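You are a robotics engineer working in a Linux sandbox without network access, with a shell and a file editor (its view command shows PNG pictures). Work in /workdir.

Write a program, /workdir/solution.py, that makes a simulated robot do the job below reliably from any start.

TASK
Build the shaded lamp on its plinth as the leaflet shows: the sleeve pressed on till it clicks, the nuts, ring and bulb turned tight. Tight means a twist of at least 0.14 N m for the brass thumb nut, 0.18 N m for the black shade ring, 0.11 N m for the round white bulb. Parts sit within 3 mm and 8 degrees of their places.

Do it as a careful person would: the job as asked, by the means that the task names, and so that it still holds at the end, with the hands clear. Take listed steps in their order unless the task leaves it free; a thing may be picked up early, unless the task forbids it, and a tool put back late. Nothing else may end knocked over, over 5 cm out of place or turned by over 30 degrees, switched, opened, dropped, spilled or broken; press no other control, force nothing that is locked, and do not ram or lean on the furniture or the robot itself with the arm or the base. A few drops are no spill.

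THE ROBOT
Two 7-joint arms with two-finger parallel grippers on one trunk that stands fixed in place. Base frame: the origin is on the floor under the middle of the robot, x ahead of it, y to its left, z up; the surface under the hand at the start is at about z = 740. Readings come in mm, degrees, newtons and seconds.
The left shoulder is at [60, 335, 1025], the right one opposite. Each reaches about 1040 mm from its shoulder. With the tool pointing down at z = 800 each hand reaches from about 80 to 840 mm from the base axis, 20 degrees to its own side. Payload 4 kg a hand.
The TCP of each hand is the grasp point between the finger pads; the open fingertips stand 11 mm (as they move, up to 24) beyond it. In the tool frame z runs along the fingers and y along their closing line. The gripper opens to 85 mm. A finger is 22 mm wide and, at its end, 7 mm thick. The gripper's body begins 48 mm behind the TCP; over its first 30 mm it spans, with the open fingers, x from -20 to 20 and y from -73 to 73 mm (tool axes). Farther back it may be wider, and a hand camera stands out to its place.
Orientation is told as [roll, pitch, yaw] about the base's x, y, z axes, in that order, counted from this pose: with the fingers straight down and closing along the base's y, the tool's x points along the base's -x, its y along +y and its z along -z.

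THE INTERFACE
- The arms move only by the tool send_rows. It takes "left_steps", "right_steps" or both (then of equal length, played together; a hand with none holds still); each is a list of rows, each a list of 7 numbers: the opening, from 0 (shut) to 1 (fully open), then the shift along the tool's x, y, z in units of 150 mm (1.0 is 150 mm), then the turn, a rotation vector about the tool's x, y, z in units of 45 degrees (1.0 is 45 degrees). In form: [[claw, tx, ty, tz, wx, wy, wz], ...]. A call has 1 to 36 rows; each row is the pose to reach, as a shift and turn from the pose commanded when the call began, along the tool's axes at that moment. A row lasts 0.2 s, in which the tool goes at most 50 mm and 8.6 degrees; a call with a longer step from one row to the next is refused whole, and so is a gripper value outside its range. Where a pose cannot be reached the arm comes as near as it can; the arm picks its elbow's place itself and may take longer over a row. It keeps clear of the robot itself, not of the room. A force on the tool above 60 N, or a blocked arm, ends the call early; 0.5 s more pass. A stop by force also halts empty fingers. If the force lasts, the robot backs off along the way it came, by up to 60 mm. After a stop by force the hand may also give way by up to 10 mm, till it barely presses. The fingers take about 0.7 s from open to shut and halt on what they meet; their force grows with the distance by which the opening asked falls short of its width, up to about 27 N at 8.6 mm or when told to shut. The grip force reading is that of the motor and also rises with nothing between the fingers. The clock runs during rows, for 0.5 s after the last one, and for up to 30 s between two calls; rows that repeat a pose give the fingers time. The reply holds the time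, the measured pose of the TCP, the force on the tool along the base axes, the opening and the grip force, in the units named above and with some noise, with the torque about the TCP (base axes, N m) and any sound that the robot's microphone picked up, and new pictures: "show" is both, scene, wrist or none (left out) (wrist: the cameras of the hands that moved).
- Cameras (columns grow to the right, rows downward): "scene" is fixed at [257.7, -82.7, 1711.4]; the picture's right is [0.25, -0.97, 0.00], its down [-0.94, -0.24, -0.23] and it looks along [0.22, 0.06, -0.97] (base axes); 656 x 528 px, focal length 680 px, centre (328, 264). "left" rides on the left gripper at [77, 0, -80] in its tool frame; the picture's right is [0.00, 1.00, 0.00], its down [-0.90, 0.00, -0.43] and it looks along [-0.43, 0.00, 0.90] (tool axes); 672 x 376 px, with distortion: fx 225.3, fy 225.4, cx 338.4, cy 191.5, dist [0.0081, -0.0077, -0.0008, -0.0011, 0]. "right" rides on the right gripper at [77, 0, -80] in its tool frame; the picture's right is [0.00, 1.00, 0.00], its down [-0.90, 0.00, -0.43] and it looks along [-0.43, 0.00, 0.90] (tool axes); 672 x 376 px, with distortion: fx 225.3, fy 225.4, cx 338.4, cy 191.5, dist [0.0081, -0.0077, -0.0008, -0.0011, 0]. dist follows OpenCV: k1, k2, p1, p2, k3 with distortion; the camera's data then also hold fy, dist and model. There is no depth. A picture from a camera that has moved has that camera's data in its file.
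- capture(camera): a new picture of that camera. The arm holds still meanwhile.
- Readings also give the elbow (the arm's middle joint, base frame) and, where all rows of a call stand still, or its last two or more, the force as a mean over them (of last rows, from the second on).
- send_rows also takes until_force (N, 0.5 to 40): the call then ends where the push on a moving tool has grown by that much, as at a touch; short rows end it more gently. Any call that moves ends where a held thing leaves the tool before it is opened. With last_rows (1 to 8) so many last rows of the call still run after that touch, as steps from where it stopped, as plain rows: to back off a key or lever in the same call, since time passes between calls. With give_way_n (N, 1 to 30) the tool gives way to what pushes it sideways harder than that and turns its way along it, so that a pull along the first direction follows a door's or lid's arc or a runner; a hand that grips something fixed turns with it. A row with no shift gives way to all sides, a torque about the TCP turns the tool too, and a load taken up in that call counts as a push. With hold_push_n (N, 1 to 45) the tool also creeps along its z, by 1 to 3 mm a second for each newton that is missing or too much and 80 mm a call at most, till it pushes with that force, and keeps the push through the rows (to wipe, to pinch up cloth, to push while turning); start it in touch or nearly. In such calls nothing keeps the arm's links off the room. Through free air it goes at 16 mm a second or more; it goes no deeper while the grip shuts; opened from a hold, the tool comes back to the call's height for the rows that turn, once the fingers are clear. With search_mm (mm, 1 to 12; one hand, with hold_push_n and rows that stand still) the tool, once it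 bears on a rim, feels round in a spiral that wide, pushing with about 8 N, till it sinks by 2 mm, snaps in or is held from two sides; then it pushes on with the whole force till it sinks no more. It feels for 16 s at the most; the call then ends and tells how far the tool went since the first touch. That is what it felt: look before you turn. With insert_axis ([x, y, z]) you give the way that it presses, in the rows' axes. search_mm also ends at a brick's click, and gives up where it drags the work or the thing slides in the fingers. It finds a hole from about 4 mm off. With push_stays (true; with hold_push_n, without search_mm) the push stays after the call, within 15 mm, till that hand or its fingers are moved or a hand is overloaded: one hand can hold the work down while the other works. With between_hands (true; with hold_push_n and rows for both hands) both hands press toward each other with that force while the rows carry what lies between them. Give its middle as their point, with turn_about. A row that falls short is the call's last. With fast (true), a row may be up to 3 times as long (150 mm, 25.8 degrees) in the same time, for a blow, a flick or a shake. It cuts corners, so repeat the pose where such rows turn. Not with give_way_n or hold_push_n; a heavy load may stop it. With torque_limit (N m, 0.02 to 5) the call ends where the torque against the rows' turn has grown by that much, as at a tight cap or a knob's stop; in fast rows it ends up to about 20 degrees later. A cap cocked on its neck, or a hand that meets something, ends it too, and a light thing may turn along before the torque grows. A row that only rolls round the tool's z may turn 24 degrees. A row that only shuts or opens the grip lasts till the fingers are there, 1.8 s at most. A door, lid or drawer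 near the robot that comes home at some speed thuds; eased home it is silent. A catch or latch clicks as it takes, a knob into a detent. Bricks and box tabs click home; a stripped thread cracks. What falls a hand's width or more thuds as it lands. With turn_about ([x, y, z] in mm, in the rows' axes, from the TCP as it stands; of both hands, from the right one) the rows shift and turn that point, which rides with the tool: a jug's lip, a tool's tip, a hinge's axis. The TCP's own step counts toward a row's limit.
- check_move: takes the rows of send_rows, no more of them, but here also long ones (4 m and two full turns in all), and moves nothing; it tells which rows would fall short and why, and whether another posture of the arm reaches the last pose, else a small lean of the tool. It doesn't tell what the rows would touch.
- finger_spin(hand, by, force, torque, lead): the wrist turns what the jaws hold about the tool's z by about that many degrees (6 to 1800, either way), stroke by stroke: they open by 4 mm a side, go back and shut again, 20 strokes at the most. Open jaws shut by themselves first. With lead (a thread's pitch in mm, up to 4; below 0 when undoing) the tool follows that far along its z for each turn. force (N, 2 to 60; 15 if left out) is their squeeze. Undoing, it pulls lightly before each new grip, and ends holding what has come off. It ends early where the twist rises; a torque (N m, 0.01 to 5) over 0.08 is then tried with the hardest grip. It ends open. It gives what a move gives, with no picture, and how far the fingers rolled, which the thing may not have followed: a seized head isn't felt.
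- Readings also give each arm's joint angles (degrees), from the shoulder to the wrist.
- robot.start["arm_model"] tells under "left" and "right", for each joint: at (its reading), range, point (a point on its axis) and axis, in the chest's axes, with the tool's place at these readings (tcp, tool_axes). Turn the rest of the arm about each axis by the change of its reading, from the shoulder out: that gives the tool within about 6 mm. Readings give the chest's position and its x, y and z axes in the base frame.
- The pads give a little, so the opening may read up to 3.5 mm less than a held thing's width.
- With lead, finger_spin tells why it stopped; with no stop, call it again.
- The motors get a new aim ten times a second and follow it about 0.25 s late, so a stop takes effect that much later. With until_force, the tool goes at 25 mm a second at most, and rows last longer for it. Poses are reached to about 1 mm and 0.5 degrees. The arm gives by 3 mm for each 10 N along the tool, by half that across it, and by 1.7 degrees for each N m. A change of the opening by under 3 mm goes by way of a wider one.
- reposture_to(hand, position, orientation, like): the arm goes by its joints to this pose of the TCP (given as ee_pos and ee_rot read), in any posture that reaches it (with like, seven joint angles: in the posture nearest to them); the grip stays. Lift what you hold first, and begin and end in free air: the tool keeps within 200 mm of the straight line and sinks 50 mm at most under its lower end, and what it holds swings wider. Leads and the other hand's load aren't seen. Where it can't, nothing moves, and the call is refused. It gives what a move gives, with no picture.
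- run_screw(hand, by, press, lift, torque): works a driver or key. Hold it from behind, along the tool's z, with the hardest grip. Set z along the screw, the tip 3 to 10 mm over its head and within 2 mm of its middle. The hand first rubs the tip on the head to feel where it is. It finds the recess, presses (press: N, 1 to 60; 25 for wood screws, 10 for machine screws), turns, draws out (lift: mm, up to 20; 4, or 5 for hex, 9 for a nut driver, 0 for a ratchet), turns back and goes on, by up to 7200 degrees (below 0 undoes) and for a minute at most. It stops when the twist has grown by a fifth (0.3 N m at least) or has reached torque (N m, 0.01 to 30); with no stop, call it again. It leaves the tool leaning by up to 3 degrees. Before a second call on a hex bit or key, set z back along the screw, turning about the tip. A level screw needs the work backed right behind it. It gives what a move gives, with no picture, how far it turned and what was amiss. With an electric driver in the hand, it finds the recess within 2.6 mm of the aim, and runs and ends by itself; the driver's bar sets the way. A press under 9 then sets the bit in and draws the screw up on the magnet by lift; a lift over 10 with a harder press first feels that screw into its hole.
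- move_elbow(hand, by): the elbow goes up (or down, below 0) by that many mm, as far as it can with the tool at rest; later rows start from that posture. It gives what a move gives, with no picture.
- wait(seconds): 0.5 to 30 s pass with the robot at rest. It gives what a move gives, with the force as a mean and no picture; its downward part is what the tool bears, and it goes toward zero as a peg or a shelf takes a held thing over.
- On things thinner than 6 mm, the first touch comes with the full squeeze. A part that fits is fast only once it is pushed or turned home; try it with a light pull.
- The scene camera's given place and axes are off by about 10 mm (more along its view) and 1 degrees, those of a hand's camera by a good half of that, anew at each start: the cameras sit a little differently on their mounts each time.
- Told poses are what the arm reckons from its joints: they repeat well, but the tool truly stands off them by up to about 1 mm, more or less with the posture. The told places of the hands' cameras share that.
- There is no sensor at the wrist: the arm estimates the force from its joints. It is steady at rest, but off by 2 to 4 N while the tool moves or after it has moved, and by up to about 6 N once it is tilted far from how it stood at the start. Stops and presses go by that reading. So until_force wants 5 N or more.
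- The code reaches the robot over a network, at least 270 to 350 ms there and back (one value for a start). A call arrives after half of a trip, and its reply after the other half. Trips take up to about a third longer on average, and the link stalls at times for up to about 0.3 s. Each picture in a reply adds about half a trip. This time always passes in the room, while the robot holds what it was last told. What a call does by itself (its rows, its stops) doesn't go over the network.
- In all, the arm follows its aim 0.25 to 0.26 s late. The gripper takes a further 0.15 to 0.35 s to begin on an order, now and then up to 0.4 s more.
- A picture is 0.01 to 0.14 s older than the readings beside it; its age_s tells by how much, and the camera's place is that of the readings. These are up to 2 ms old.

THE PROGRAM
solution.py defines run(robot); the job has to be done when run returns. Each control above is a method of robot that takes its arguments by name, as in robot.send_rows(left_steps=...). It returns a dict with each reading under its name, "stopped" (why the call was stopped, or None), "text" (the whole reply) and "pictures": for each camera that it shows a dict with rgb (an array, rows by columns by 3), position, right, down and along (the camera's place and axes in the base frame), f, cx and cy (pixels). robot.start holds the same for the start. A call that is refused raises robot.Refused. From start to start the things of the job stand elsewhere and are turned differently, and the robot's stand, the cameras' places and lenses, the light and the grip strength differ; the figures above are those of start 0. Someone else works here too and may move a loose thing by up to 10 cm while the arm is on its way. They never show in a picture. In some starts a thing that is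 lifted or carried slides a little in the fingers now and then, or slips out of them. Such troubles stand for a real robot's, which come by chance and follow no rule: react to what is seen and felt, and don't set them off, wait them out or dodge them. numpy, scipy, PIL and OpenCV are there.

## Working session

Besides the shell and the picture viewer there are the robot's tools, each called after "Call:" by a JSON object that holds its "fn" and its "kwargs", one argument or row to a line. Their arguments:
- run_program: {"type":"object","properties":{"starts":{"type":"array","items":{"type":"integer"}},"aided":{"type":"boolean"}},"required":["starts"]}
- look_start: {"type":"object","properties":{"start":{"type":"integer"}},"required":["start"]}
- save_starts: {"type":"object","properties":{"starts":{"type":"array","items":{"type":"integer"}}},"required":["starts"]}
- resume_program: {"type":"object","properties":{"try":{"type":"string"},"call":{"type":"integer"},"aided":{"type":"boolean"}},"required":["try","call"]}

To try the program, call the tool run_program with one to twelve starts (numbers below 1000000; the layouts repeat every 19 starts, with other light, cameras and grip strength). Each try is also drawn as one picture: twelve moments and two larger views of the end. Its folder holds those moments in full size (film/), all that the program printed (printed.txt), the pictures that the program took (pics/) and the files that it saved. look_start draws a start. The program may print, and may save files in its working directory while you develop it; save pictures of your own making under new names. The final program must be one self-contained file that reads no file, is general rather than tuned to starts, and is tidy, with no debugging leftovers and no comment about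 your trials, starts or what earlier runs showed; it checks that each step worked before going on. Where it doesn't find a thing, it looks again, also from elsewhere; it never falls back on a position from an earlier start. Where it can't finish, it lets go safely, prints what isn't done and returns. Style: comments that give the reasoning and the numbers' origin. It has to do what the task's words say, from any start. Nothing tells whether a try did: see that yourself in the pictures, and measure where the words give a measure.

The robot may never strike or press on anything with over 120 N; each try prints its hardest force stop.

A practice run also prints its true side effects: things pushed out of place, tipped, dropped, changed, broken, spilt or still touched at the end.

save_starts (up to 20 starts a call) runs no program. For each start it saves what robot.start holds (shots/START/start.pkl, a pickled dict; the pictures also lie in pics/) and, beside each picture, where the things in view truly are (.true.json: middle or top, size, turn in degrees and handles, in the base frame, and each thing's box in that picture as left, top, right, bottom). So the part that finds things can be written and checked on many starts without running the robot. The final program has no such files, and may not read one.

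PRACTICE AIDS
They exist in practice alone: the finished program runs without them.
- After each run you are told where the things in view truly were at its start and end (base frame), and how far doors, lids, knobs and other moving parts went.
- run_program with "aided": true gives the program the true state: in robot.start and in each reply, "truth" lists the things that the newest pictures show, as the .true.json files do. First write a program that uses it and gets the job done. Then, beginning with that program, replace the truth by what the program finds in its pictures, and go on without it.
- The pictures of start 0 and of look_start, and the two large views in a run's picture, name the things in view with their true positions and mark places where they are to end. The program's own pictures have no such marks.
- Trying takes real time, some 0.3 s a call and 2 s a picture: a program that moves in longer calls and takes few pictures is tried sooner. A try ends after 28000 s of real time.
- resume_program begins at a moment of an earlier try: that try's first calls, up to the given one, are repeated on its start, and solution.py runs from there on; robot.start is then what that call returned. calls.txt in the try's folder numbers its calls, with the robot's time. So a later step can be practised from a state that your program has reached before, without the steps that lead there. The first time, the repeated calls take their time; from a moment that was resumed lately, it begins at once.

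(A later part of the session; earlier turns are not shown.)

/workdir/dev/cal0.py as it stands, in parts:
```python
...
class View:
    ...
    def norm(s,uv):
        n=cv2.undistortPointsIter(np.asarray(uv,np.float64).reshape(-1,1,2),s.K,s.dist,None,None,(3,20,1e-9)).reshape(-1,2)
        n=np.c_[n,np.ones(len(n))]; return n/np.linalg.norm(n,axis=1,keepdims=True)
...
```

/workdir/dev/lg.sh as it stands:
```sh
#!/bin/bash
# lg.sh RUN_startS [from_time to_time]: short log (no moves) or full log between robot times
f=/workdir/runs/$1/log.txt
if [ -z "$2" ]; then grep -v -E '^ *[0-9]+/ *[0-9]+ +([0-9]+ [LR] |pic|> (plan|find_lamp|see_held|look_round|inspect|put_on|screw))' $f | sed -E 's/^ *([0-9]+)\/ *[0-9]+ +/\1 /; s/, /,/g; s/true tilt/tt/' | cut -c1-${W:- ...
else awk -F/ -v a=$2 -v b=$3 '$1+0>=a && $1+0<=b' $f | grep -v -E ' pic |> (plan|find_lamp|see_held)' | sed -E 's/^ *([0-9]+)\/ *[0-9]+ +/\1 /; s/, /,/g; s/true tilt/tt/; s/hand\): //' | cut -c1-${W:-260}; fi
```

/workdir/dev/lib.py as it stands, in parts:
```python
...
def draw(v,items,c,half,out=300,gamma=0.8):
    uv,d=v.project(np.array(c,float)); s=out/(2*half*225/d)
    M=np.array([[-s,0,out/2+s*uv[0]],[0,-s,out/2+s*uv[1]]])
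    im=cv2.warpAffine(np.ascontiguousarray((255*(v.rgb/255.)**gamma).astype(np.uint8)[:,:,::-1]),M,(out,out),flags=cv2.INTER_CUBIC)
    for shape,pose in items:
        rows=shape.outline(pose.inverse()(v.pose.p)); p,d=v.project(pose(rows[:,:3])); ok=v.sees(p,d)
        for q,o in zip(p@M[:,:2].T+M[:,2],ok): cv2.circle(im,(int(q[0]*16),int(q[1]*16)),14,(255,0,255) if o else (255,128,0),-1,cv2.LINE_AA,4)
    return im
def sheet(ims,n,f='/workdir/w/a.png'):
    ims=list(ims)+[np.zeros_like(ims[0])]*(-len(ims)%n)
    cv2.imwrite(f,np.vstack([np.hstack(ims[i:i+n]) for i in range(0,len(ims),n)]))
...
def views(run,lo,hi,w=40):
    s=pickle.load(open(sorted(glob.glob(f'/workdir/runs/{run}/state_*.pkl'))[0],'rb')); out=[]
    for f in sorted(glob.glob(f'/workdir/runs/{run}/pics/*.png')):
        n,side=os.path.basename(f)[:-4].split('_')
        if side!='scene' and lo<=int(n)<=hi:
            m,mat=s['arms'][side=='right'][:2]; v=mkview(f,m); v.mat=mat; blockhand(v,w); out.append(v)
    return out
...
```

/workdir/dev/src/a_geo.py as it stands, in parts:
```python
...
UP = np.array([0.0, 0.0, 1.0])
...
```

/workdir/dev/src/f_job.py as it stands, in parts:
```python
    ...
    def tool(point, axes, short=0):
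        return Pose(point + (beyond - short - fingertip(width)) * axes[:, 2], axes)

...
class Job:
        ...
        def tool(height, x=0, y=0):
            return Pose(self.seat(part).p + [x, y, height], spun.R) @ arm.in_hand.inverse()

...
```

```bash
cd /workdir && W=220 dev/lg.sh 045_start187 812 846; echo; W=220 dev/lg.sh 045_start188 808 832; echo;  W=250 dev/lg.sh 045_start178 1163 1181
```

```text
815 413 R 14 f9 [378.7,-124.3,778.3] [-0.1,-0.1,-75.2] F [-0.3,-0.5,0.2] Tz 0.3 w 73.6 0.1 j [30,44]  
817 414 R 1  [378.8,-124.3,778.7] [0.0,0.0,-75.3] F [0.6,-0.7,-0.7] Tz 0.28 w 55.5 27.9 j [30,44]  
817 > put_on shade ring
820 415 R 12  [460.3,11.6,872.1] [0.1,0.0,-91.3] F [0.0,-1.0,-0.3] Tz 0.16 w 54.4 24.9 j [59,34]  
823 417 R 4  [534.6,8.6,872.5] [0.2,0.1,-91.3] F [0.5,-0.8,0.3] Tz 0.19 w 54.4 24.7 j [66,41]  
824 419 R 1  [524.9,10.5,873.0] [0.2,0.1,-91.3] F [1.7,-1.8,0.1] Tz 0.09 w 54.4 25.3 j [65,40]  
824 < see_held moved [0.1,-0.1,-0.1] 0.0deg shares [0.54,0.54,0.3,0.54] [524.9,10.9,853.4] tilt 0 | err [-0.1,-0.1,0.4] tt 0
824 < find_lamp sleeve moved [0.0,0.5,0.0] 0.00deg share 0.31 n 268 [524.5,11.4,808.8] tilt 0 | err [-0.5,1.4,0.8] tt 0
826 421 R 1  [524.1,10.7,859.5] [0.2,0.1,-91.3] F [1.5,-1.0,0.2] Tz 0.18 w 54.4 24.6 j [63,39]  
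828 422 R 8 f6 [524.9,10.5,852.2] [0.1,0.1,-91.3] F [0.7,-0.4,0.8] Tz 0.13 w 54.4 25.1 j [62,39] row 6 (right TOUCH; cmd now lies on the row's line,as far along as the tool got 
829 423 R 2  [525.6,10.1,862.2] [0.2,0.1,-91.3] F [0.9,-0.6,-0.7] Tz 0.12 w 54.4 25.5 j [63,40]  
829 off [0.7,-0.4,1.3]
831 424 R 3  [535.0,9.4,873.5] [-0.3,0.0,-91.7] F [0.8,-0.7,-0.2] Tz 0.15 w 54.4 25.2 j [66,41]  
833 426 R 4  [460.0,12.7,873.9] [-0.1,0.0,-91.7] F [0.5,0.0,-0.9] Tz 0.23 w 54.4 24.7 j [59,34]  
835 428 R 4  [524.9,10.7,872.4] [-0.2,-0.1,-91.6] F [0.1,-1.7,0.3] Tz 0.13 w 54.4 25.3 j [65,40]  
835 < see_held moved [0.1,0.1,-0.2] 0.0deg shares [0.55,0.54,0.3,0.54] [524.8,11.2,853.1] tilt 0 | err [-0.2,0.2,0.1] tt 1
835 < find_lamp sleeve moved [-0.2,-0.1,0.0] 0.00deg share 0.26 n 345 [524.3,11.3,808.8] tilt 0 | err [-0.7,1.3,0.8] tt 0
836 430 R 1  [525.6,10.4,859.1] [-0.1,-0.1,-91.6] F [-0.9,0.6,1.7] Tz 0.25 w 54.0 24.7 j [64,39]  
838 431 R 8 f6 [525.2,11.4,859.4] [-0.1,-0.1,-91.6] F [0.5,-0.3,-0.3] Tz 0.12 w 0.0 22.1 j [64,39] row 1 (right the held thing left the tool; cmd is now the measured one 
838 ! put_on stopped in row 1 (right the held thing left the tool; the commanded pose is now the measured one
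838 ## The shade ring is not on yet: stopped in row 1 (right the held thing left the tool; the commanded pose is now the measured one.
838 > recover
838 > straighten
840 432 R 6  [524.9,11.4,1000.1] [-0.1,0.0,-91.6] F [0.4,0.2,-1.4] Tz 0.28 w 0.0 21.3 j [84,42]  
845 433 R reposture_to  [400.5,-260.0,1060.4] [0.1,7.7,-25.1] F [2.0,0.0,-0.9] Tz 0.15 w 0.0 21.9 j [83,140]  
845 === mount shade ring at call 433
845 > pick_up shade ring
845 < plan right final True lean 0 grasp [0.0,0.0,26.2] open 73 picktilt 0 posture [93.8,66.0,598.9] -> [524.3,11.3,807.5] tilt 0 posture [93.0,62.4,591.0]

810 428 L 14 f9 [235.6,-139.8,773.9] [-13.8,13.6,135.3] F [-1.1,0.9,0.9] Tz 0.09 w 74.1 0.1 j [60,-89]  
813 429 L 1  [235.7,-139.9,774.4] [-13.8,13.6,135.7] F [-1.7,0.4,0.4] Tz 0.04 w 55.2 22.6 j [60,-90]  
813 > put_on shade ring
817 430 L 15  [434.4,-103.3,872.4] [-0.3,-0.2,-166.2] F [-1.4,-0.2,-0.7] Tz -0.05 w 0.3 0.6 j [71,-88] row 15 (left the held thing left the tool; cmd is now the measured one 
817 ! put_on stopped in row 15 (left the held thing left the tool; the commanded pose is now the measured one
817 ## The shade ring is not on yet: stopped in row 15 (left the held thing left the tool; the commanded pose is now the measured one.
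817 > recover
817 > straighten
818 431 L 6  [434.2,-103.8,873.8] [-0.1,-0.1,-166.3] F [-1.4,1.2,1.2] Tz -0.07 w 0.0 18.3 j [71,-88] row 1 (left the held thing left the tool; cmd is now the measured one 
818 ! straighten stopped in row 1 (left the held thing left the tool; the commanded pose is now the measured one
818 ! recover stopped in row 1 (left the held thing left the tool; the commanded pose is now the measured one
818 ## The shade ring is not on yet: stopped in row 1 (left the held thing left the tool; the commanded pose is now the measured one.
818 > recover
818 > straighten
820 432 L 6  [434.3,-104.0,999.5] [-0.2,-0.2,-166.3] F [-0.2,0.1,-1.1] Tz 0.14 w 0.0 18.0 j [88,-82]  
832 433 L reposture_to  [400.2,259.9,1060.1] [0.2,8.1,25.1] F [-0.5,0.4,-0.9] Tz 0.13 w 0.0 18.8 j [84,139]  
832 === mount shade ring at call 433
832 > pick_up shade ring
832 < plan left final True lean 0 grasp [0.0,0.0,26.2] open 73 picktilt 0 posture [-84.2,67.5,599.6] -> [424.9,-39.6,807.4] tilt 0 posture [-82.1,56.1,536.3]

1163 604 R reposture_to  [399.4,-260.5,1060.4] [0.0,7.8,-25.0] F [0.7,-0.9,0.0] Tz -0.12 w 63.3 0.0 j [83,140]  
1163 < plan right final True lean 30 grasp [5.1,0.0,64.9] open 62 picktilt 50 posture [31.9,52.5,311.7] -> [524.4,61.4,798.0] tilt 0 posture [79.6,47.0,568.3]
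1167 606 R 13  [347.4,76.8,817.8] [0.2,-49.5,59.7] F [1.3,2.2,-1.7] Tz 0.31 w 63.3 0.1 j [-54,175]  
1171 607 R 14 f9 [368.5,113.5,781.5] [0.1,-49.7,59.7] F [1.1,0.9,-2.2] Tz 0.2 w 63.3 0.0 j [-57,159]  
1173 608 R 1  [368.8,113.2,782.0] [0.1,-49.7,59.6] F [0.5,0.8,-2.2] Tz 0.14 w 44.7 39.3 j [-57,159]  
1173 > put_on bulb
1177 609 R 24  [407.5,83.8,825.8] [-38.9,-6.7,155.5] F [1.8,0.6,-1.5] Tz 0.34 w 44.7 39.8 j [-118,176]  ['right hand out of reach,approached as far as the arm can: row 15 (row 15: joint 6,7 at its end (1 is at the shoulder); short by 2.0 mm and 3.0 d
1177 off [-31.7,25.5,-56.4]
1178 611 R 18  [408.4,85.0,826.3] [-38.9,-6.3,155.4] F [1.2,0.9,-3.0] Tz 0.23 w 44.7 39.5 j [-117,175]  ['right hand out of reach,approached as far as the arm can: row 1 (row 1: joint 6,7 at its end (1 is at the shoulder); short by 8.0 mm and 8.0 deg
1178 off [-127.3,12.9,-83.1]
1180 613 R 18  [409.1,85.5,825.9] [-38.8,-6.3,155.9] F [1.6,0.5,-2.5] Tz 0.33 w 44.7 39.4 j [-117,176]  ['right hand out of reach,approached as far as the arm can: row 1 (row 1: joint 6,7 at its end (1 is at the shoulder); short by 7.0 mm and 8.0 deg
1180 off [-116.6,29.3,-83.5]
1180 ! put_on the right arm fell short
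1180 ## The bulb is not on yet: the right arm fell short.
1180 > recover
1180 > set_down
```

```bash
cd /workdir && cat > w/q13.py <<'E'
exec(open('/workdir/dev/lib.py').read())
ims=[]
for run,c,n in (('045_start188',[444,-156,759],433),('045_start187',[379,-124,758],402),('045_start189',[372,-98,758],330)):
    V=[v for v in views(run,n,n+130,73) if np.linalg.norm(v.tool.p-c-70*UP)<80][:3]
    ims+=[draw(v,[],c,42,400,0.5) for v in V]
sheet(ims,3)
E
python w/q13.py; ls w/leaf.png
```

```text
w/leaf.png
```

View /workdir/w/a.png

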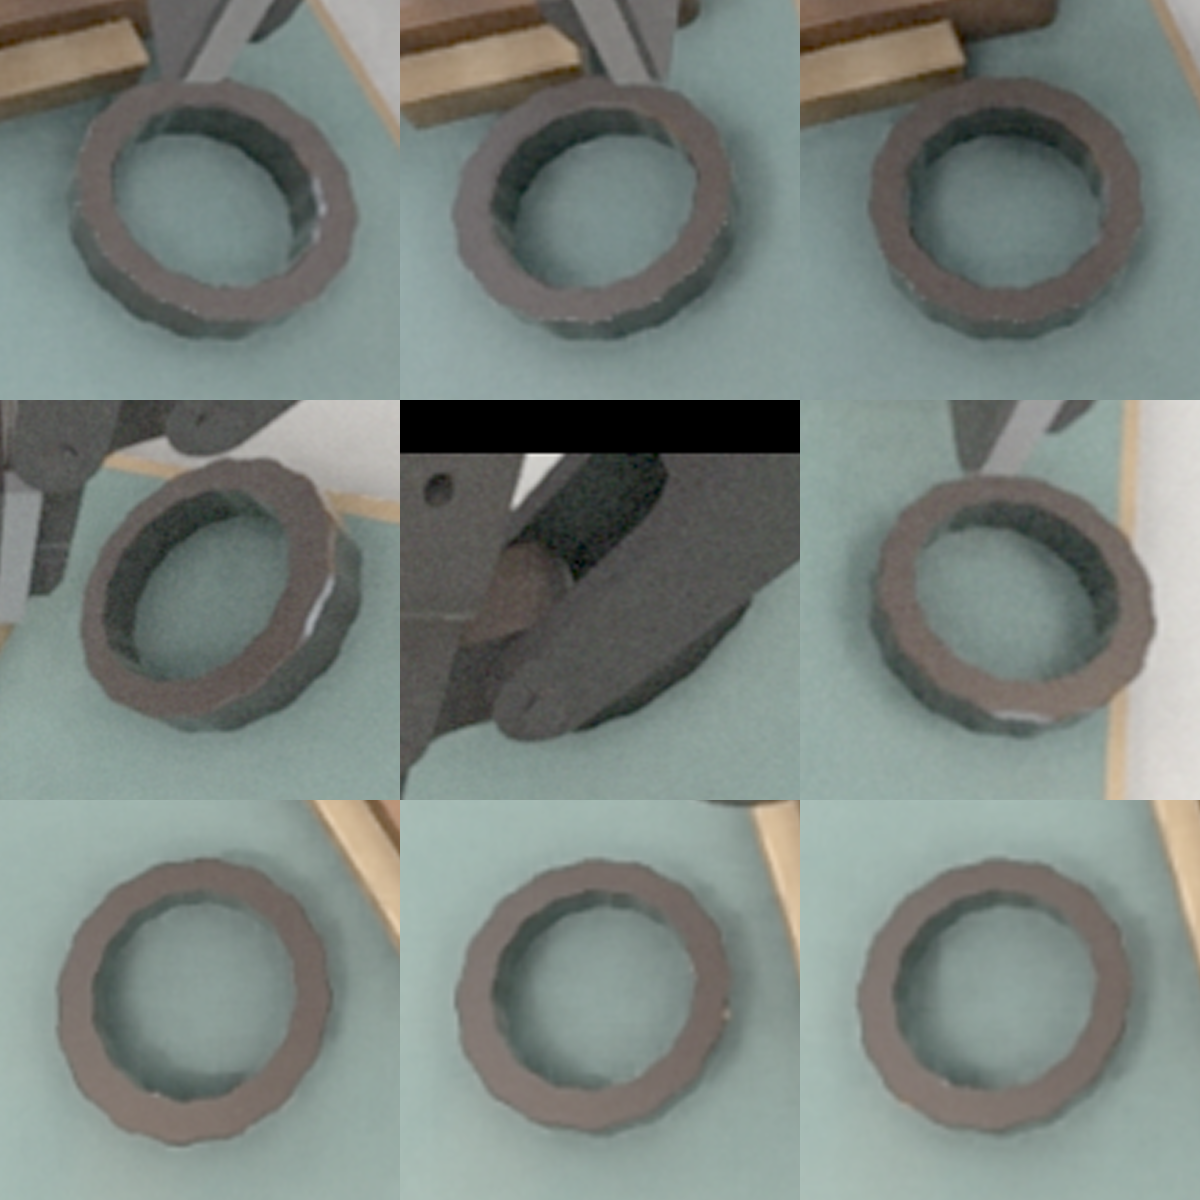

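```bash
cd /workdir; wc -l dev/src/*.py; cat dev/src/f_job.py | sed -n 1,420p
```

```text
  252 dev/src/a_geo.py
   65 dev/src/b_shapes.py
  219 dev/src/c_view.py
  230 dev/src/d_find.py
  211 dev/src/e_arm.py
  662 dev/src/f_job.py
 1639 total


# ---------------------------------------------------------------- choosing a grasp

def grasps(part, leaning):
    """Ways to hold a part, as (cost, grasp, hold): the tool's poses in the part's frame as the
    fingers close, and once they have lifted it. They close along the part's y. Leaning about
    that line, or holding the part off its middle, makes room."""
    height, width, beyond = part.grip

    def tool(point, axes, short=0):
        return Pose(point + (beyond - short - fingertip(width)) * axes[:, 2], axes)

    if part.shape is SHADE:
        # Too wide for the jaws, it is pinched by its wall, which leans by 49 degrees. Where there
        # is no room for so flat a hand, a steeper one tips the shade as it lifts it.
        return [(4 * (49 - lean), *[tool([54, 0, height], tool_axes(a, 0, 90)).spun(flip) for a in (lean, 49)])
                for lean in (49, 41, 33) for flip in (0, 180)]
    ways = []
    for lean, aside, short in itertools.product(range(-170, 181, 10) if leaning else [0],
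                                                (0, 15, -15, 30, -30) if part.shape is HOLDER else (0, 4, -4, 8, -8), (0, 2)):
        axes = tool_axes(pitch=lean)
        grasp = tool((height * UP if abs(lean) < 110 else part.shape.middle) + aside * axes[:, 0], axes, short)
        ways.append((0.3 * abs(lean) + (2 if part.shape.round else 1) * abs(aside) + 5 * short, grasp, grasp))
    return sorted(ways, key=lambda way: way[0])


@dataclass
class Plan:
    arm: Arm
    grasp: Pose
    hold: Pose
    opening: float
    start: Pose     # the part as it lies, and where it goes, each spun to suit the arm
    goal: Pose
    final: bool     # it goes onto the lamp, rather than onto the mat for a better hold


class Job:
    def __init__(self, robot):
        self.link = Link(robot)
        self.arms = [Arm(self.link, side) for side in ('left', 'right')]
        self.arm = self.arms[0]     # the one at work; the other keeps out of the way
        self.parts = kit()
        self.plinth = Part('plinth', PLINTH, 'wood', (0, 0, 0), 0, None, home=True)
        self.bench = None

    def things(self, but=None):
        """All that is known to lie on the bench."""
        return [t for t in [self.plinth] + self.parts if t.pose is not None and t not in (but, self.arm.held)]

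    def lamp(self):
        return [t for t in self.things() if t.home]

    def base_of(self, part):
        """The part that this one is centred by."""
        shape = PLINTH if part.shape in (HOLDER, NUT) else HOLDER if part.shape in (INSERT, SLEEVE) else SLEEVE
        return next(t for t in self.lamp() if t.shape is shape)

    def seat(self, part):
        base = self.base_of(part)
        return base.pose @ Pose(np.subtract(part.seat, base.seat))

    # ------------------------------------------------------------ getting about

    def use(self, arm):
        for other in self.arms:
            if other is not arm and other.pose.gap(other.rest)[0] > 30:
                self.arm = other
                self.park()
        self.arm = arm
        if arm and arm.flipped:
            self.straighten()

    def straighten(self):
        """Lifts the empty hand well clear, and takes a plain posture."""
        arm = self.arm
        arm.send([arm.row(arm.aim.inverse() @ pose)
                  for pose in arm.route(arm.aim, arm.aim.shifted(max(1000 - arm.aim.p[2], 1) * UP), 25)])
        arm.unwind()

    def park(self):
        try:
            self.travel(self.arm.rest)
        except Trouble:
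            self.straighten()
            self.travel(self.arm.rest)

    def headroom(self):
        """A function that tells how far the hand and its load would be above everything."""
        arm, above = self.arm, self.bench.relief(self.things(), 8)
        points = np.vstack([*hand_points(round(arm.width)), *([arm.in_hand(arm.held.shape.rims)] if arm.held else [])])
        return lambda pose: above(pose(points)).min()

    def travel(self, goal):
        """Goes straight to the goal, rising over what is in the way from a row before it to a
        row behind it. A load is carried as low as is clear, so that it can't fall far."""
        arm, room = self.arm, self.headroom()
        step, clear = (20, 12 + arm.held.grip[2]) if arm.held else (35, 15)
        line = [arm.aim] + arm.route(arm.aim, goal, step)
        z, rows = np.array([pose.p[2] for pose in line]), np.arange(len(line))
        apart = abs(rows[:, None] - rows)
        least = (z + clear - [room(pose) for pose in line] - step * np.maximum(apart - 1, 0)).max(1)
        heights = np.maximum(least, np.clip(z[[0, -1]] - step * apart[:, [0, -1]], z.min(), None).max(1) if arm.held else z)
        path = [pose.shifted(rise * UP) for pose, rise in zip(line, heights - z)]
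        up, down = (bool(rise > 0.5) for rise in (heights - z)[[0, -1]])
        # A corner's pose is given twice, or the arm, which lags, would cut it.
        arm.follow((arm.route(line[0], path[0], step) + path[:1]) * up + path[1:]
                   + (path[-1:] + arm.route(path[-1], goal, step)) * down)

    # ------------------------------------------------------------ looking

    def look(self, pose, aim):
        """Three pictures of the aim: from 65 mm to either side of the tool's pose, and from there."""
        arm, room, views = self.arm, self.headroom(), []
        side = 65 * unit(np.cross(UP, aim - pose([77, 0, -80])))
        side *= 1 if side @ (arm.pose.p - pose.p) > 0 else -1
        back = self.bench.board.R[:, 0]
        for shift in (side, -side, 0 * side):
            if arm.held:    # not over the gap behind the plinth, where a hand could not follow it
                shift = shift - max(shift @ back - 10, 0) * back
            place = pose.shifted(shift)
            if arm.strain(place) == math.inf:
                place = pose.shifted(0.4 * shift + 25 * UP)
            try:
                self.travel(place.shifted(max(16 - room(place), 0) * UP))
            except Trouble as trouble:
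                if 'fell short' not in str(trouble) or not np.any(shift):
                    raise
            views.append(arm.view())
            if arm.held and np.any(shift):
                views[-1].block((arm.pose @ arm.in_hand)(arm.held.shape.rims))
        return views

    def look_round(self, arm, askew=0):
        """Pictures of the arm's half of the bench from all sides. The fingers pass over the
        tallest part, the standing bulb."""
        self.use(arm)
        arm.grip(85)
        board, views = self.bench.board, []
        for u, v, yaw, pitch, roll, distance in ((0, 60, 20, 5, 0, 330), (50, 0, 20, 0, 18, 240), (70, 180, 20, -8, 0, 250),
                                                 (-90, 190, 40, 8, 0, 230), (0, 220, 95, 0, 0, 250),
                                                 (-90, 170, 160, -5, 0, 260), (-80, 20, 190, -5, 10, 260)):
            aim, places = board([u, v * arm.out, BOARD.height]), []
            for more_yaw, more_pitch, farther in itertools.product((0, 25, -25, 50), (0, 12, -12), (0, 50, 100)):
                R = board.R @ tool_axes(roll * arm.out, pitch + more_pitch, (yaw + askew + more_yaw) * arm.out)
                place = Pose(aim - R @ ([77, 0, -80] + (distance + farther) * np.array([-0.27, 0, 0.96])), R)
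                cost = arm.strain(place) + 0.4 * abs(more_yaw) + abs(more_pitch) + 0.3 * farther
                if cost < math.inf and place.p[2] > board.p[2] + 130:
                    places.append((cost, place))
            if places:
                try:
                    self.travel(min(places, key=lambda p: p[0])[1])
                except Trouble as trouble:
                    if 'fell short' not in str(trouble):
                        raise
                views.append(arm.view())
        return views

    def survey(self):
        """Finds the board, calibrates both hand cameras on it, and finds the plinth and the parts."""
        views = {arm: [arm.view(self.link.reading['pictures'][arm.side])] for arm in self.arms}
        for x in (400, 520, 300):
            for arm in self.arms:
                arm.unwind(x)
                views[arm].append(arm.view())
                arm.mat = mat_colour(views[arm])
                for view in views[arm]:
                    view.mat, view.maps = arm.mat, {}
            board = find_board(sum(views.values(), []), TABLE)
            if board:
                break
        else:
            raise Trouble('the work board is not to be seen')
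        self.bench, spots = Bench(board, np.zeros((0, 3))), []
        for arm in self.arms:
            views[arm] = views[arm][-1:]
            for askew in (0, 30):
                views[arm] += self.look_round(arm, askew)
                calibration = calibrate(views[arm])
                if calibration:
                    arm.mount = calibration[0]
                    spots.append(calibration[1])
                    break
            else:
                raise Trouble(f'the {arm.side} camera shows too little to calibrate it')
        every = sum(views.values(), [])
        board = find_board(every, TABLE) or board
        for way in board.R.T[:2]:
            board = best_fit(BOARD, board, np.outer((0, 4.5, -4.5), way), every, (5, 5, 3), (0.01, 0.01, 2))[0]

        # Calibration leaves a camera's place along the tool unsure by 2 mm, so both cameras are
        # made to agree on the board's height: the table's stated one, if they bear that out.
        heights = [fit(BOARD, board, views[arm], (2, 2, 3), (0.01, 0.01, 0.3), 2.5)[0].p[2] for arm in self.arms]
        board.p[2] = TABLE if abs(np.mean(heights) - TABLE) < 3.5 else np.mean(heights)
        mat = board(sheet_of_points(np.arange(-110, 110, 6), np.arange(-255, 255, 6), BOARD.height))
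        for arm, height in zip(self.arms, heights):
            arm.mount[:3] += (height - board.p[2]) * np.array([0, -0.43, 0.9])
            shown = [(view, *view.project(mat)) for view in views[arm]]
            arm.mat = np.median(np.vstack([lookup(v.rgb, uv)[v.sees(uv, d) & (d < 380)] for v, uv, d in shown]), 0)
            for view in views[arm]:
                view.remount(arm.mount)
                view.mat, view.maps = arm.mat, {}
        board = fit(BOARD, board, every, (2, 2, 0.01), (0.01, 0.01, 0.5), 2)[0]
        self.bench = Bench(board, np.vstack(spots))
        self.plinth.pose, share, _ = fit(PLINTH, board @ Pose([PLINTH_BACK, 0, BOARD.height], turn(UP, 90)),
                                         every, (1.5, 1.5, 0.3), (0.01, 0.01, 1), 2)
        if share < 0.25:
            raise Trouble('the plinth is not in its blocks')
        self.find_missing(every)
        if any(part.pose is None for part in self.parts):
            self.find_missing(every + sum((self.look_round(arm, 45) for arm in self.arms[::-1]), []))

    def places(self, round_about=None, radius=0):
        """Points within some radius, or over the lamp's end of the table, up to the next board."""
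        board = self.bench.board
        u, v, _ = (10, 0, 0) if round_about is None else board.inverse()(round_about)
        far_u, far_v = (180, 288) if round_about is None else (radius, radius)
        return board(sheet_of_points(np.arange(u - far_u, u + far_u, 3), np.arange(v - far_v, v + far_v, 3), 0))

    def find_missing(self, views):
        """The big parts go first, so that a small one is not taken for a feature of theirs."""
        for part in sorted(self.parts, key=lambda p: -p.shape.size):
            if part.pose is None:
                part.pose = locate(part, views, self.bench, self.things(), self.places())

    def find(self, part, views):
        """Looks for a loose part as far round its last place as it may have been moved, then all
        over the bench."""
        was, part.pose = part.pose, None
        if was:
            part.pose = locate(part, views, self.bench, self.things(), self.places(was(part.shape.middle), 130), was)
            if part.pose:
                return
        views = list(views)
        for askew, arm in itertools.product((0, 45), sorted(self.arms, key=lambda a: a is not self.arm)):
            views += self.look_round(arm, askew)
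            self.find_missing(views)
            if part.pose:
                return
        raise Trouble(f'the {part.name} is not to be seen')

    def keep_track(self, views, but):
        """Follows any other loose part that should show in these pictures and has been moved."""
        for part in self.things(but):
            middle = part.pose(part.shape.middle)
            shown = [v for v in views if v.sees(*v.project(middle)) and np.linalg.norm(v.pose.p - middle) < 300]
            if not part.home and len(shown) > 1 and likeness(part, middle[None], part.pose.R[None], shown)[0][0] < 0.3:
                part.pose = locate(part, views, self.bench, self.things(part), self.places(middle, 130)) or part.pose

    def find_lamp(self, part, views, covers=()):
        """Measures anew, with the hand as it is now held, the part that this one is centred by."""
        base, lamp = self.base_of(part), self.lamp()
        covers = [t for t in lamp if t not in (base, part)] + list(covers)
        pose, share, amount = fit(base.shape, base.pose, views, (1.5, 1.5, 1), (0.01, 0.01, 0.01 if base.shape.round else 0.7), 3, covers)
        if share > 0.2:
            x, y, _ = base.pose.R.T @ pose.R[:, 0]      # it stays level, and its height is known
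            moved = Pose([*pose.p[:2], 0], turn(UP, math.degrees(math.atan2(y, x)))) @ Pose(base.pose.p * [-1, -1, 0])
            for thing in lamp:
                thing.pose = moved @ thing.pose

    def see_held(self, view):
        """Measures how the part sits in the fingers. One picture can't tell near from far, but the
        pads fix it sideways and it can only have slid downward."""
        arm, part = self.arm, self.arm.held
        expected, tries = arm.pose @ arm.in_hand, []
        shift, twist = ((3, 3, 3), (6, 6, 6)) if part.shape is SHADE else ((0.15, 0.7, 4), (0.5, 4, 0.3))
        for slid in (0, 4, 8):
            pose, share, _ = fit(part.shape, expected.shifted(-slid * UP), [view], shift, twist, 4, axes=arm.pose.R)
            tries.append((share - 0.01 * slid, pose))
        share, pose = max(tries, key=lambda t: t[0])
        if share > 0.25:
            if part.shape is not SHADE and angle(pose.axis, expected.axis) < 4:
                pose = fit(part.shape, Pose(pose(part.shape.middle) - expected.R @ part.shape.middle, expected.R),
                           [view], shift, (0.01,) * 3, 2, axes=arm.pose.R)[0]
            arm.in_hand = arm.pose.inverse() @ pose

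    # ------------------------------------------------------------ planning

    def free_spots(self, part):
        """A few places on the mat with room round them, near the plinth, which both arms reach."""
        points = self.bench.board(sheet_of_points(np.arange(-135, 136, 5), np.arange(-280, 281, 5), BOARD.height))
        flat = abs(self.bench.relief(self.things(part), 0)(points)) < 0.5
        room = 5 * cv2.distanceTransform(np.uint8(flat), cv2.DIST_L2, 5) - part.shape.radius * (1 if part.shape.round else 0.6)
        merit = np.minimum(room, 35) - 0.08 * np.linalg.norm(points - self.plinth.pose.p, axis=2)
        spots = []
        for _ in range(3):
            spots.append(points[np.unravel_index(merit.argmax(), merit.shape)])
            merit[np.linalg.norm(points - spots[-1], axis=2) < 50] = -1e3
        return spots

    def goals(self, part, final):
        """Where a part may be put next, as (cost, pose)."""
        spins = range(0, 360, 15 if final else 30) if part.shape.round else (0, 180)
        if final:
            return [(0, self.seat(part).spun(spin)) for spin in spins]
        # Let go within 15 degrees of upright, all but the bulb settle so. One that is upside down can't
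        # be turned over in one go: it is laid on its side first, or at least moved to where it can be.
        tilts = [(0, 0)]
        if part.shape.round:
            tilts += ([(15, 15)] * (part.shape is not BULB) + [(60, 90), (70, 100)] * (part.pose.tilt > 115)
                      + [(200, 90), (250, 180)] * (part.pose.tilt > 45))
        goals = []
        for (rank, spot), (cost, tilt), spin in itertools.product(enumerate(self.free_spots(part)), tilts, spins):
            for sign in (1, -1) if tilt else (1,):
                R = self.plinth.pose.spun(spin).R @ turn([0, 1, 0], sign * tilt)
                middle = spot - ((part.shape.rims - part.shape.middle) @ R[2]).min() * UP
                goals.append((cost + 4 * rank, Pose(middle - R @ part.shape.middle, R)))
        return goals

    def options(self, part, final, margin):
        """Plans to take the part to a goal, cheapest first. The pads keep that margin from other things."""
        tight, wide = (self.bench.relief(self.things(part), margin + more) for more in (0, 5.5))
        width = part.grip[1]

        def weigh(arm, tool, opening):
            """The cost of having the open hand there, and how much higher it would have to be."""
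            lean = angle(tool.axis, -UP)
            cost = arm.strain(tool) + 0.3 * lean if lean < 62 else math.inf
            if cost == math.inf:
                return cost, 0
            pads, body = hand_points(round(opening))
            pads = tool(np.vstack([pads, hand_points(round(width))[0], pads - 30 * UP]))
            body = tool(np.vstack([body, body - 30 * UP]) if lean > 10 else body)
            gap = min(tight(pads).min() - 1, wide(body).min() - 3)
            return cost + 15 * (wide(pads).min() < min(gap, 0)), max(-gap, 0)

        goals, options = self.goals(part, final), []
        starts = [part.pose.spun(spin) for spin in (range(0, 360, 15) if part.shape.round else (0, 180))]
        for (own, grasp, hold), arm in itertools.product(grasps(part, not final or part.shape is BULB), self.arms):
            if len(options) > 12 and own > options[12][0] - 10:
                break
            openings = [(0, 10 + grasp.gap(hold)[1] / 4)] if part.shape is SHADE else [(0, width + 18), (12, width + 8)]
            picks = []
            for start, (extra, opening) in itertools.product(starts, openings):
                cost, low = weigh(arm, start @ grasp, opening)
                if cost < math.inf and low < 2.5:
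                    cost += 40 * sum(o == opening and max(pose.gap(start @ grasp)) < 8 for pose, o in part.misses)
                    picks.append((cost + extra + 25 * low + 0.06 * arm.pose.gap(start @ grasp)[1], start, opening))
            picks = sorted(picks, key=lambda p: p[0])[:3]
            puts = []
            for extra, goal in goals if picks else ():
                cost, low = weigh(arm, goal @ hold, width + 8)
                if cost < math.inf and low < (2.5 if final else 7) + (part.thread.length if final and part.thread else 0):
                    turned = abs(arm.posture(goal @ hold)[0] - arm.posture(picks[0][1] @ grasp)[0])
                    puts.append((cost + extra + 8 * low + 0.03 * turned, goal if final else goal.shifted(low * UP)))
            for (a, start, opening), (b, goal) in itertools.product(picks, sorted(puts, key=lambda p: p[0])[:2]):
                options.append((own + a + b + 10 * (arm is not self.arm), Plan(arm, grasp, hold, opening, start, goal, final)))
            options.sort(key=lambda o: o[0])
        return [plan for _, plan in options]

    def plan(self, part):
        """Straight onto the lamp if it can be; else onto the mat first; at a pinch brushing past
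        its neighbours. A tilted nut always goes by the mat, as it must sit true in the fingers."""
        for margin, final in itertools.product((1.5, -2), (False,) if part.shape is NUT and part.pose.tilt > 12 else (True, False)):
            for plan in self.options(part, final, margin)[:12]:
                arm, there = plan.arm, plan.start @ plan.grasp
                self.use(arm)
                stops = [arm.pose, there @ Pose(-55 * UP), there, there.shifted(40 * UP),
                         (plan.goal @ plan.hold).shifted((part.entry + 20) * UP), plan.goal @ plan.hold]
                if arm.reaches(sum((arm.route(a, b) for a, b in zip(stops, stops[1:])), [])):
                    return plan
        return None

    # ------------------------------------------------------------ handling

    def pick_up(self, part):
        """Looks at the part from where the hand starts its approach, as it may have been moved."""
        if part.pose is None:
            self.find(part, [])
        for looks in range(4):
            plan, middle = self.plan(part), part.pose(part.shape.middle)
            ready = plan.start @ plan.grasp @ Pose(-55 * UP) if plan else self.over(middle + 90 * UP)
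            arm = self.arm
            arm.grip(plan.opening if plan else 85)
            far, turned = arm.pose.gap(ready)
            if looks == 3 or looks and far < 35 and turned < 25:
                break
            views = self.look(ready, middle)
            self.find(part, views)
            self.keep_track(views, part)
        if not plan:
            raise Trouble(f'neither hand can get at the {part.name}')
        there = plan.start @ plan.grasp
        self.travel(ready)
        part.misses += ((there, plan.opening),)
        met = arm.feel(there, 9, 4)
        if met and arm.pose.gap(there)[0] > 3.5:
            arm.move(ready)
            raise Trouble(f'the fingers met something on the way to the {part.name}')
        if met:
            arm.move(arm.pose.shifted(UP))
        off = (arm.pose.inverse() @ there).p * [1, 0, 1]   # closing centres it along y
        arm.grip(0)
        if not max(part.grip[1] - 3.5, 1.2) < arm.width < part.grip[1] + 3 + plan.grasp.gap(plan.hold)[1] / 4:
            trouble = Trouble(f'the fingers closed to {arm.width} mm on the {part.name}')
            arm.grip(plan.opening)
            arm.move(ready)
            raise trouble
        arm.held, arm.in_hand = part, Pose(off) @ plan.hold.inverse()
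        part.pose, part.misses = plan.start, ()
        return plan

    def let_go(self):
        """Opens a little and draws back along the fingers, which clears the shade's rim too."""
        arm, part = self.arm, self.arm.held
        part.pose, arm.held = arm.pose @ arm.in_hand, None
        arm.grip(part.grip[1] + 8)
        arm.move(arm.pose @ Pose(-35 * UP), 12)

    def set_down(self, goal):
        arm = self.arm
        self.travel((goal @ arm.in_hand.inverse()).shifted(20 * UP))
        before = arm.in_hand
        self.see_held(arm.view())
        slid = (arm.pose @ before).p[2] - (arm.pose @ arm.in_hand).p[2]
        arm.feel((goal @ before.inverse()).shifted((max(slid, 0) - 1) * UP))
        self.let_go()

    def put_on(self, part, spun):
```

```bash
cd /workdir; cat dev/src/f_job.py | sed -n 421,900p
```

```text
        """Lowers the held part onto the lamp. If it stops on a rim, it is lifted, and tried again
        after a new look, a little to one side."""
        arm = self.arm
        # A nut is set on its stud. The ring and the bulb are let go 3 mm short of their thread:
        # as that takes hold it jerks them, which in a hard grip can pop the sleeve's catch.
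        short = 3 if part.shape in (RING, BULB) else 0
        level = (part.thread.length if part.thread else 0) + short
        aside = [(0, 0)] + [(r * math.cos(a), r * math.sin(a)) for r, first in ((1.0, 0), (1.9, 0.8))
                            for a in first + np.arange(4) * math.pi / 2]

        def tool(height, x=0, y=0):
            return Pose(self.seat(part).p + [x, y, height], spun.R) @ arm.in_hand.inverse()

        for x, y in aside:
            views = self.look(tool(part.entry + 18), self.seat(part).p)
            self.see_held(views[-1])
            views[-1].block((arm.pose @ arm.in_hand)(part.shape.rims))
            self.find_lamp(part, views)
            if not part.shape.round:
                spun = min((self.seat(part).spun(s) for s in (0, 180)), key=lambda seat: seat.gap(spun)[1])
            arm.move(tool(part.entry + 4, x, y))
            arm.feel(tool(level - (0 if short else 2.5), x, y), 6)
            left = (arm.pose @ arm.in_hand).p[2] - self.seat(part).p[2] - level
            if part.shape is SLEEVE and left < 5 and not self.link.clicked:
                arm.feel(tool(-7, x, y), 18, 1)
            if part.shape is NUT and left < 3.5:
                # It may stand on the stud's tip, only 2 mm higher: a small stir lets it drop on.
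                arm.follow([arm.aim.shifted(turn(UP, a) @ [1.2 * (a < 400), 0, -1.5]) for a in range(0, 406, 45)])
            if self.link.clicked if part.shape is SLEEVE else left < 3.5:
                part.placed, part.tight, part.left = True, False, level - short
                return self.let_go()
            arm.move(arm.pose.shifted((part.entry + 6 - level - left) * UP), 8)
        raise Trouble(f'the {part.name} does not go on')

    def over(self, point):
        """Chooses the arm, and the upright pose of its tool with the TCP at that point."""
        poses = [(arm.strain(pose) + 0.05 * arm.pose.gap(pose)[1] + 15 * (arm is not self.arm), arm, pose)
                 for arm in self.arms for pose in (Pose(point, tool_axes(yaw=yaw)) for yaw in range(0, 360, 15))]
        _, arm, pose = min(poses, key=lambda p: p[0])
        self.use(arm)
        return pose

    def inspect(self, part):
        """How far above its seat the part stands on the lamp; None if it is not there."""
        pose = self.over(self.seat(part).p + (part.shape.height + 55) * UP)
        self.arm.grip(max(self.arm.opening, 60))
        views = self.look(pose, self.seat(part).p)
        part.home = False
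        self.find_lamp(part, views, [part])
        seat, lamp = self.seat(part), self.lamp()
        travel = part.thread.length if part.thread else 3
        tilt = 0.01 if part.shape is BULB else 3    # its ball is all that shows
        pose, share, _ = best_fit(part.shape, seat, np.outer((0, travel / 2, travel), UP), views, (1.5, 1.5, 3), (tilt, tilt, 0.5), 3, lamp)
        off = seat.inverse() @ pose
        if share < 0.25 or math.hypot(*off.p[:2]) > 3.5 or off.tilt > 10:
            part.placed = False
            self.find(part, views)
            return None
        part.pose = seat.shifted(off.p[2] * UP)
        return off.p[2]

    def reach_round(self, part, left):
        """Brings the open fingers down round a part that stands on the lamp, that far above its
        seat. Returns where the TCP is to be when the part is home."""
        height, width, beyond = part.grip
        pose = self.over(self.seat(part).p + (height - beyond + fingertip(width) + left) * UP)
        arm = self.arm
        arm.grip(width + 8)
        self.travel(pose.shifted((part.shape.height - height + beyond + 16) * UP))
        if arm.feel(pose, 9, 3):
            raise Trouble(f'the fingers met something on the way to the {part.name}')
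        return pose.p - left * UP

    def draw_off(self, part):
        self.arm.grip(part.grip[1] + 8)
        self.arm.move(self.arm.aim.shifted(40 * UP))

    def find_axis(self, part):
        """Where the part's axis is, to 0.2 mm, from a stroke with the hand open round it. The
        camera's error cancels between pictures half a turn apart, and so does the arm's sticking
        in the mean of its readings."""
        arm, views, strays = self.arm, [], []
        arm.rewind()
        for degrees in (15, 90, 90, 90):
            arm.roll(degrees)
            views.append(arm.view())
            strays.append(arm.pose.p - arm.aim.p)
        arm.aim = arm.aim.shifted(np.mean(strays, 0))
        pose, share, _ = fit(part.shape, part.pose, views, (2, 2, 2), (0.01,) * 3, 3, self.lamp())
        return (pose if share > 0.2 else part.pose).p[:2]

    def screw(self, part, seen):
        """Runs the part down its thread, of which so much was seen to be left, and tightens it.

        The arm's joints stick and slip by half a mm, and the sleeve's catch lets go when 3 N push
        the bulb aside, or 5 N the ring. Hence a well centred hand, and a grip light enough to
        slide while the part runs free; only the last few degrees are turned in a firm one. The
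        grip caps the twist, so nothing can be stripped."""
        thread, width, smooth = part.thread, part.grip[1], part.shape is BULB
        # Light strokes go on past the seat, but not on the ring: slipping over its flats jolts it.
        margin, light, firm = 45 if part.shape is RING else -60, thread.light, thread.firm
        part.left = max(part.left, seen - 1.5)
        home, arm = self.reach_round(part, max(part.left, 0)), self.arm
        home[:2] = self.find_axis(part)
        least = min(part.left, 0) - 1.5 * thread.pitch
        for _ in range(30):
            free = part.left / thread.pitch * 360 - margin
            need = min(free, 300) if free > 20 else 30 if smooth else 90
            if arm.wound + 0.9 * need > 150:
                arm.rewind()
            arm.move(Pose(home + max(part.left, 0) * UP, swing(arm.aim.axis, -UP) @ arm.aim.R))
            if free > 20:
                arm.squeeze(width, light)
                rolled = arm.roll(need, thread.pitch)
                light += np.clip(thread.light - arm.grip_force, -0.5, 1.5) * smooth
                arm.grip(width + 7)
            elif part.shape is NUT:
                # The proof: its eight flats, 1.6 mm narrower than its corners, force the pads apart
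                # as they slip round it. That takes 8.4 mm times their squeeze, even with no friction.
                arm.squeeze(width - 1.4, firm)
                widths, rolled = [arm.width], 0
                while rolled < need - 5 and not part.tight:
                    rolled += arm.roll(15, 0, 5)
                    widths.append(arm.width)
                    part.tight = arm.width > min(widths) + 0.8 and rolled > 50
                arm.grip(width + 7)
            else:
                arm.squeeze(width, firm)
                rolled = arm.roll(14, 0, 4) if smooth else arm.roll(need, thread.pitch * (part.left > 0), 4, torque_limit=0.18)
                # The proof: 2.5 mm more at the pads wind the arm up till they slip. The reading is
                # off by 0.1 N m, but nearly alike with the fingers shut and open.
                arm.roll(math.degrees(5 / width), 0, 5)
                twist = arm.twist()
                arm.grip(width + 7)
                twist -= arm.twist()
                part.tight = twist > thread.tight + 0.04
                if twist > thread.tight / 2:
                    firm = min(1.15 * firm, 1.5 * thread.firm)
                elif smooth:
                    margin -= 120
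            part.left -= rolled / 360 * thread.pitch
            if part.tight or part.left < least or self.sleeve_is_loose():
                break
        self.draw_off(part)

    def sleeve_is_loose(self):
        return any(part.placed for part in self.parts if part.shape is SLEEVE) and not self.link.clicked

    def click_home(self):
        """Presses the sleeve on again. Its catch takes only after it has been lifted clear, which
        is done by the topmost part that is fixed to it."""
        part = [part for part in self.parts if part.placed and part.shape in (SLEEVE, RING, BULB)][-1]
        left = self.inspect(part)
        if left is None:
            raise Trouble(f'the {part.name} is no longer on the lamp')
        self.reach_round(part, left)
        arm = self.arm
        pose = Pose([*self.find_axis(part), arm.aim.p[2]], arm.aim.R)
        arm.move(pose)
        arm.grip(0)
        arm.move(pose.shifted(12 * UP), 3)
        arm.feel(pose.shifted(-UP), 12)
        if part.shape is BULB:
            # A push through the bulb tips the sleeve, so the fingertips go past it onto the ring.
            arm.grip(48)
            ring = self.parts[-2]
            pose = pose.shifted((self.seat(ring).p[2] + RING.height + fingertip(48) - pose.p[2]) * UP)
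            arm.feel(pose, 10, 3)
        if not self.link.clicked:
            arm.feel(pose.shifted(-10 * UP), 18, 1)
        arm.send([arm.row(arm.aim.inverse() @ pose.shifted(2 * UP))], 'left the tool')
        self.draw_off(part)

    def mount(self, part):
        """One of the leaflet's steps, taken on from wherever the part has got to."""
        if self.sleeve_is_loose():
            self.click_home()
        left = self.inspect(part) if part.placed else None
        if left is None:
            for _ in range(4):
                plan = self.pick_up(part)
                if plan.final:
                    break
                self.set_down(plan.goal)
            else:
                raise Trouble(f'the {part.name} will not stand upright')
            self.put_on(part, plan.goal)
            left = self.inspect(part)
        if left is not None and part.thread and not part.tight and not self.sleeve_is_loose():
            self.screw(part, left)
            left = self.inspect(part)
        if self.sleeve_is_loose():
            raise Trouble("the sleeve's catch let go")
        if left is None or left > 2.5:
            part.placed = left is not None and part.thread is not None
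            part.tight = False
            raise Trouble(f'the {part.name} is not on its seat')
        if part.thread and not part.tight:
            raise Trouble(f'the {part.name} is not yet tight')
        part.home = True

    def recover(self):
        """Leaves the hand empty, clear and in a plain posture. What it held goes back where it lay."""
        arm, part = self.arm, self.arm.held
        if part and arm.width < max(part.grip[1] - 6, 1):
            part.pose, arm.held = arm.pose @ arm.in_hand, None      # it slipped out near here
        if arm.held:
            self.set_down(part.pose)
        elif arm.width > 1:
            arm.grip(max(arm.opening, arm.width + 7 * (arm.width > arm.opening + 1)))
        self.straighten()

    def build(self):
        self.survey()
        for part in self.parts:
            for attempt in range(TRIES):
                try:
                    if attempt:
                        self.recover()
                    self.mount(part)
                    break
                except Trouble as trouble:
                    print(f'The {part.name} is not on yet: {trouble}.')
            else:
                raise Trouble(f'{TRIES} tries at the {part.name} failed')
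            print(f'The {part.name} is on.')


def run(robot):
    job = Job(robot)
    try:
        job.build()
        print('The lamp is built.')
    except Trouble as trouble:
        print(f'Stopped: {trouble}. Not done:', ', '.join(part.name for part in job.parts if not part.home))
    try:
        if job.bench:
            if not job.parts[-1].home:
                job.recover()
            job.use(None)
    except Trouble as trouble:
        print(f'The hands are not parked: {trouble}.')
```

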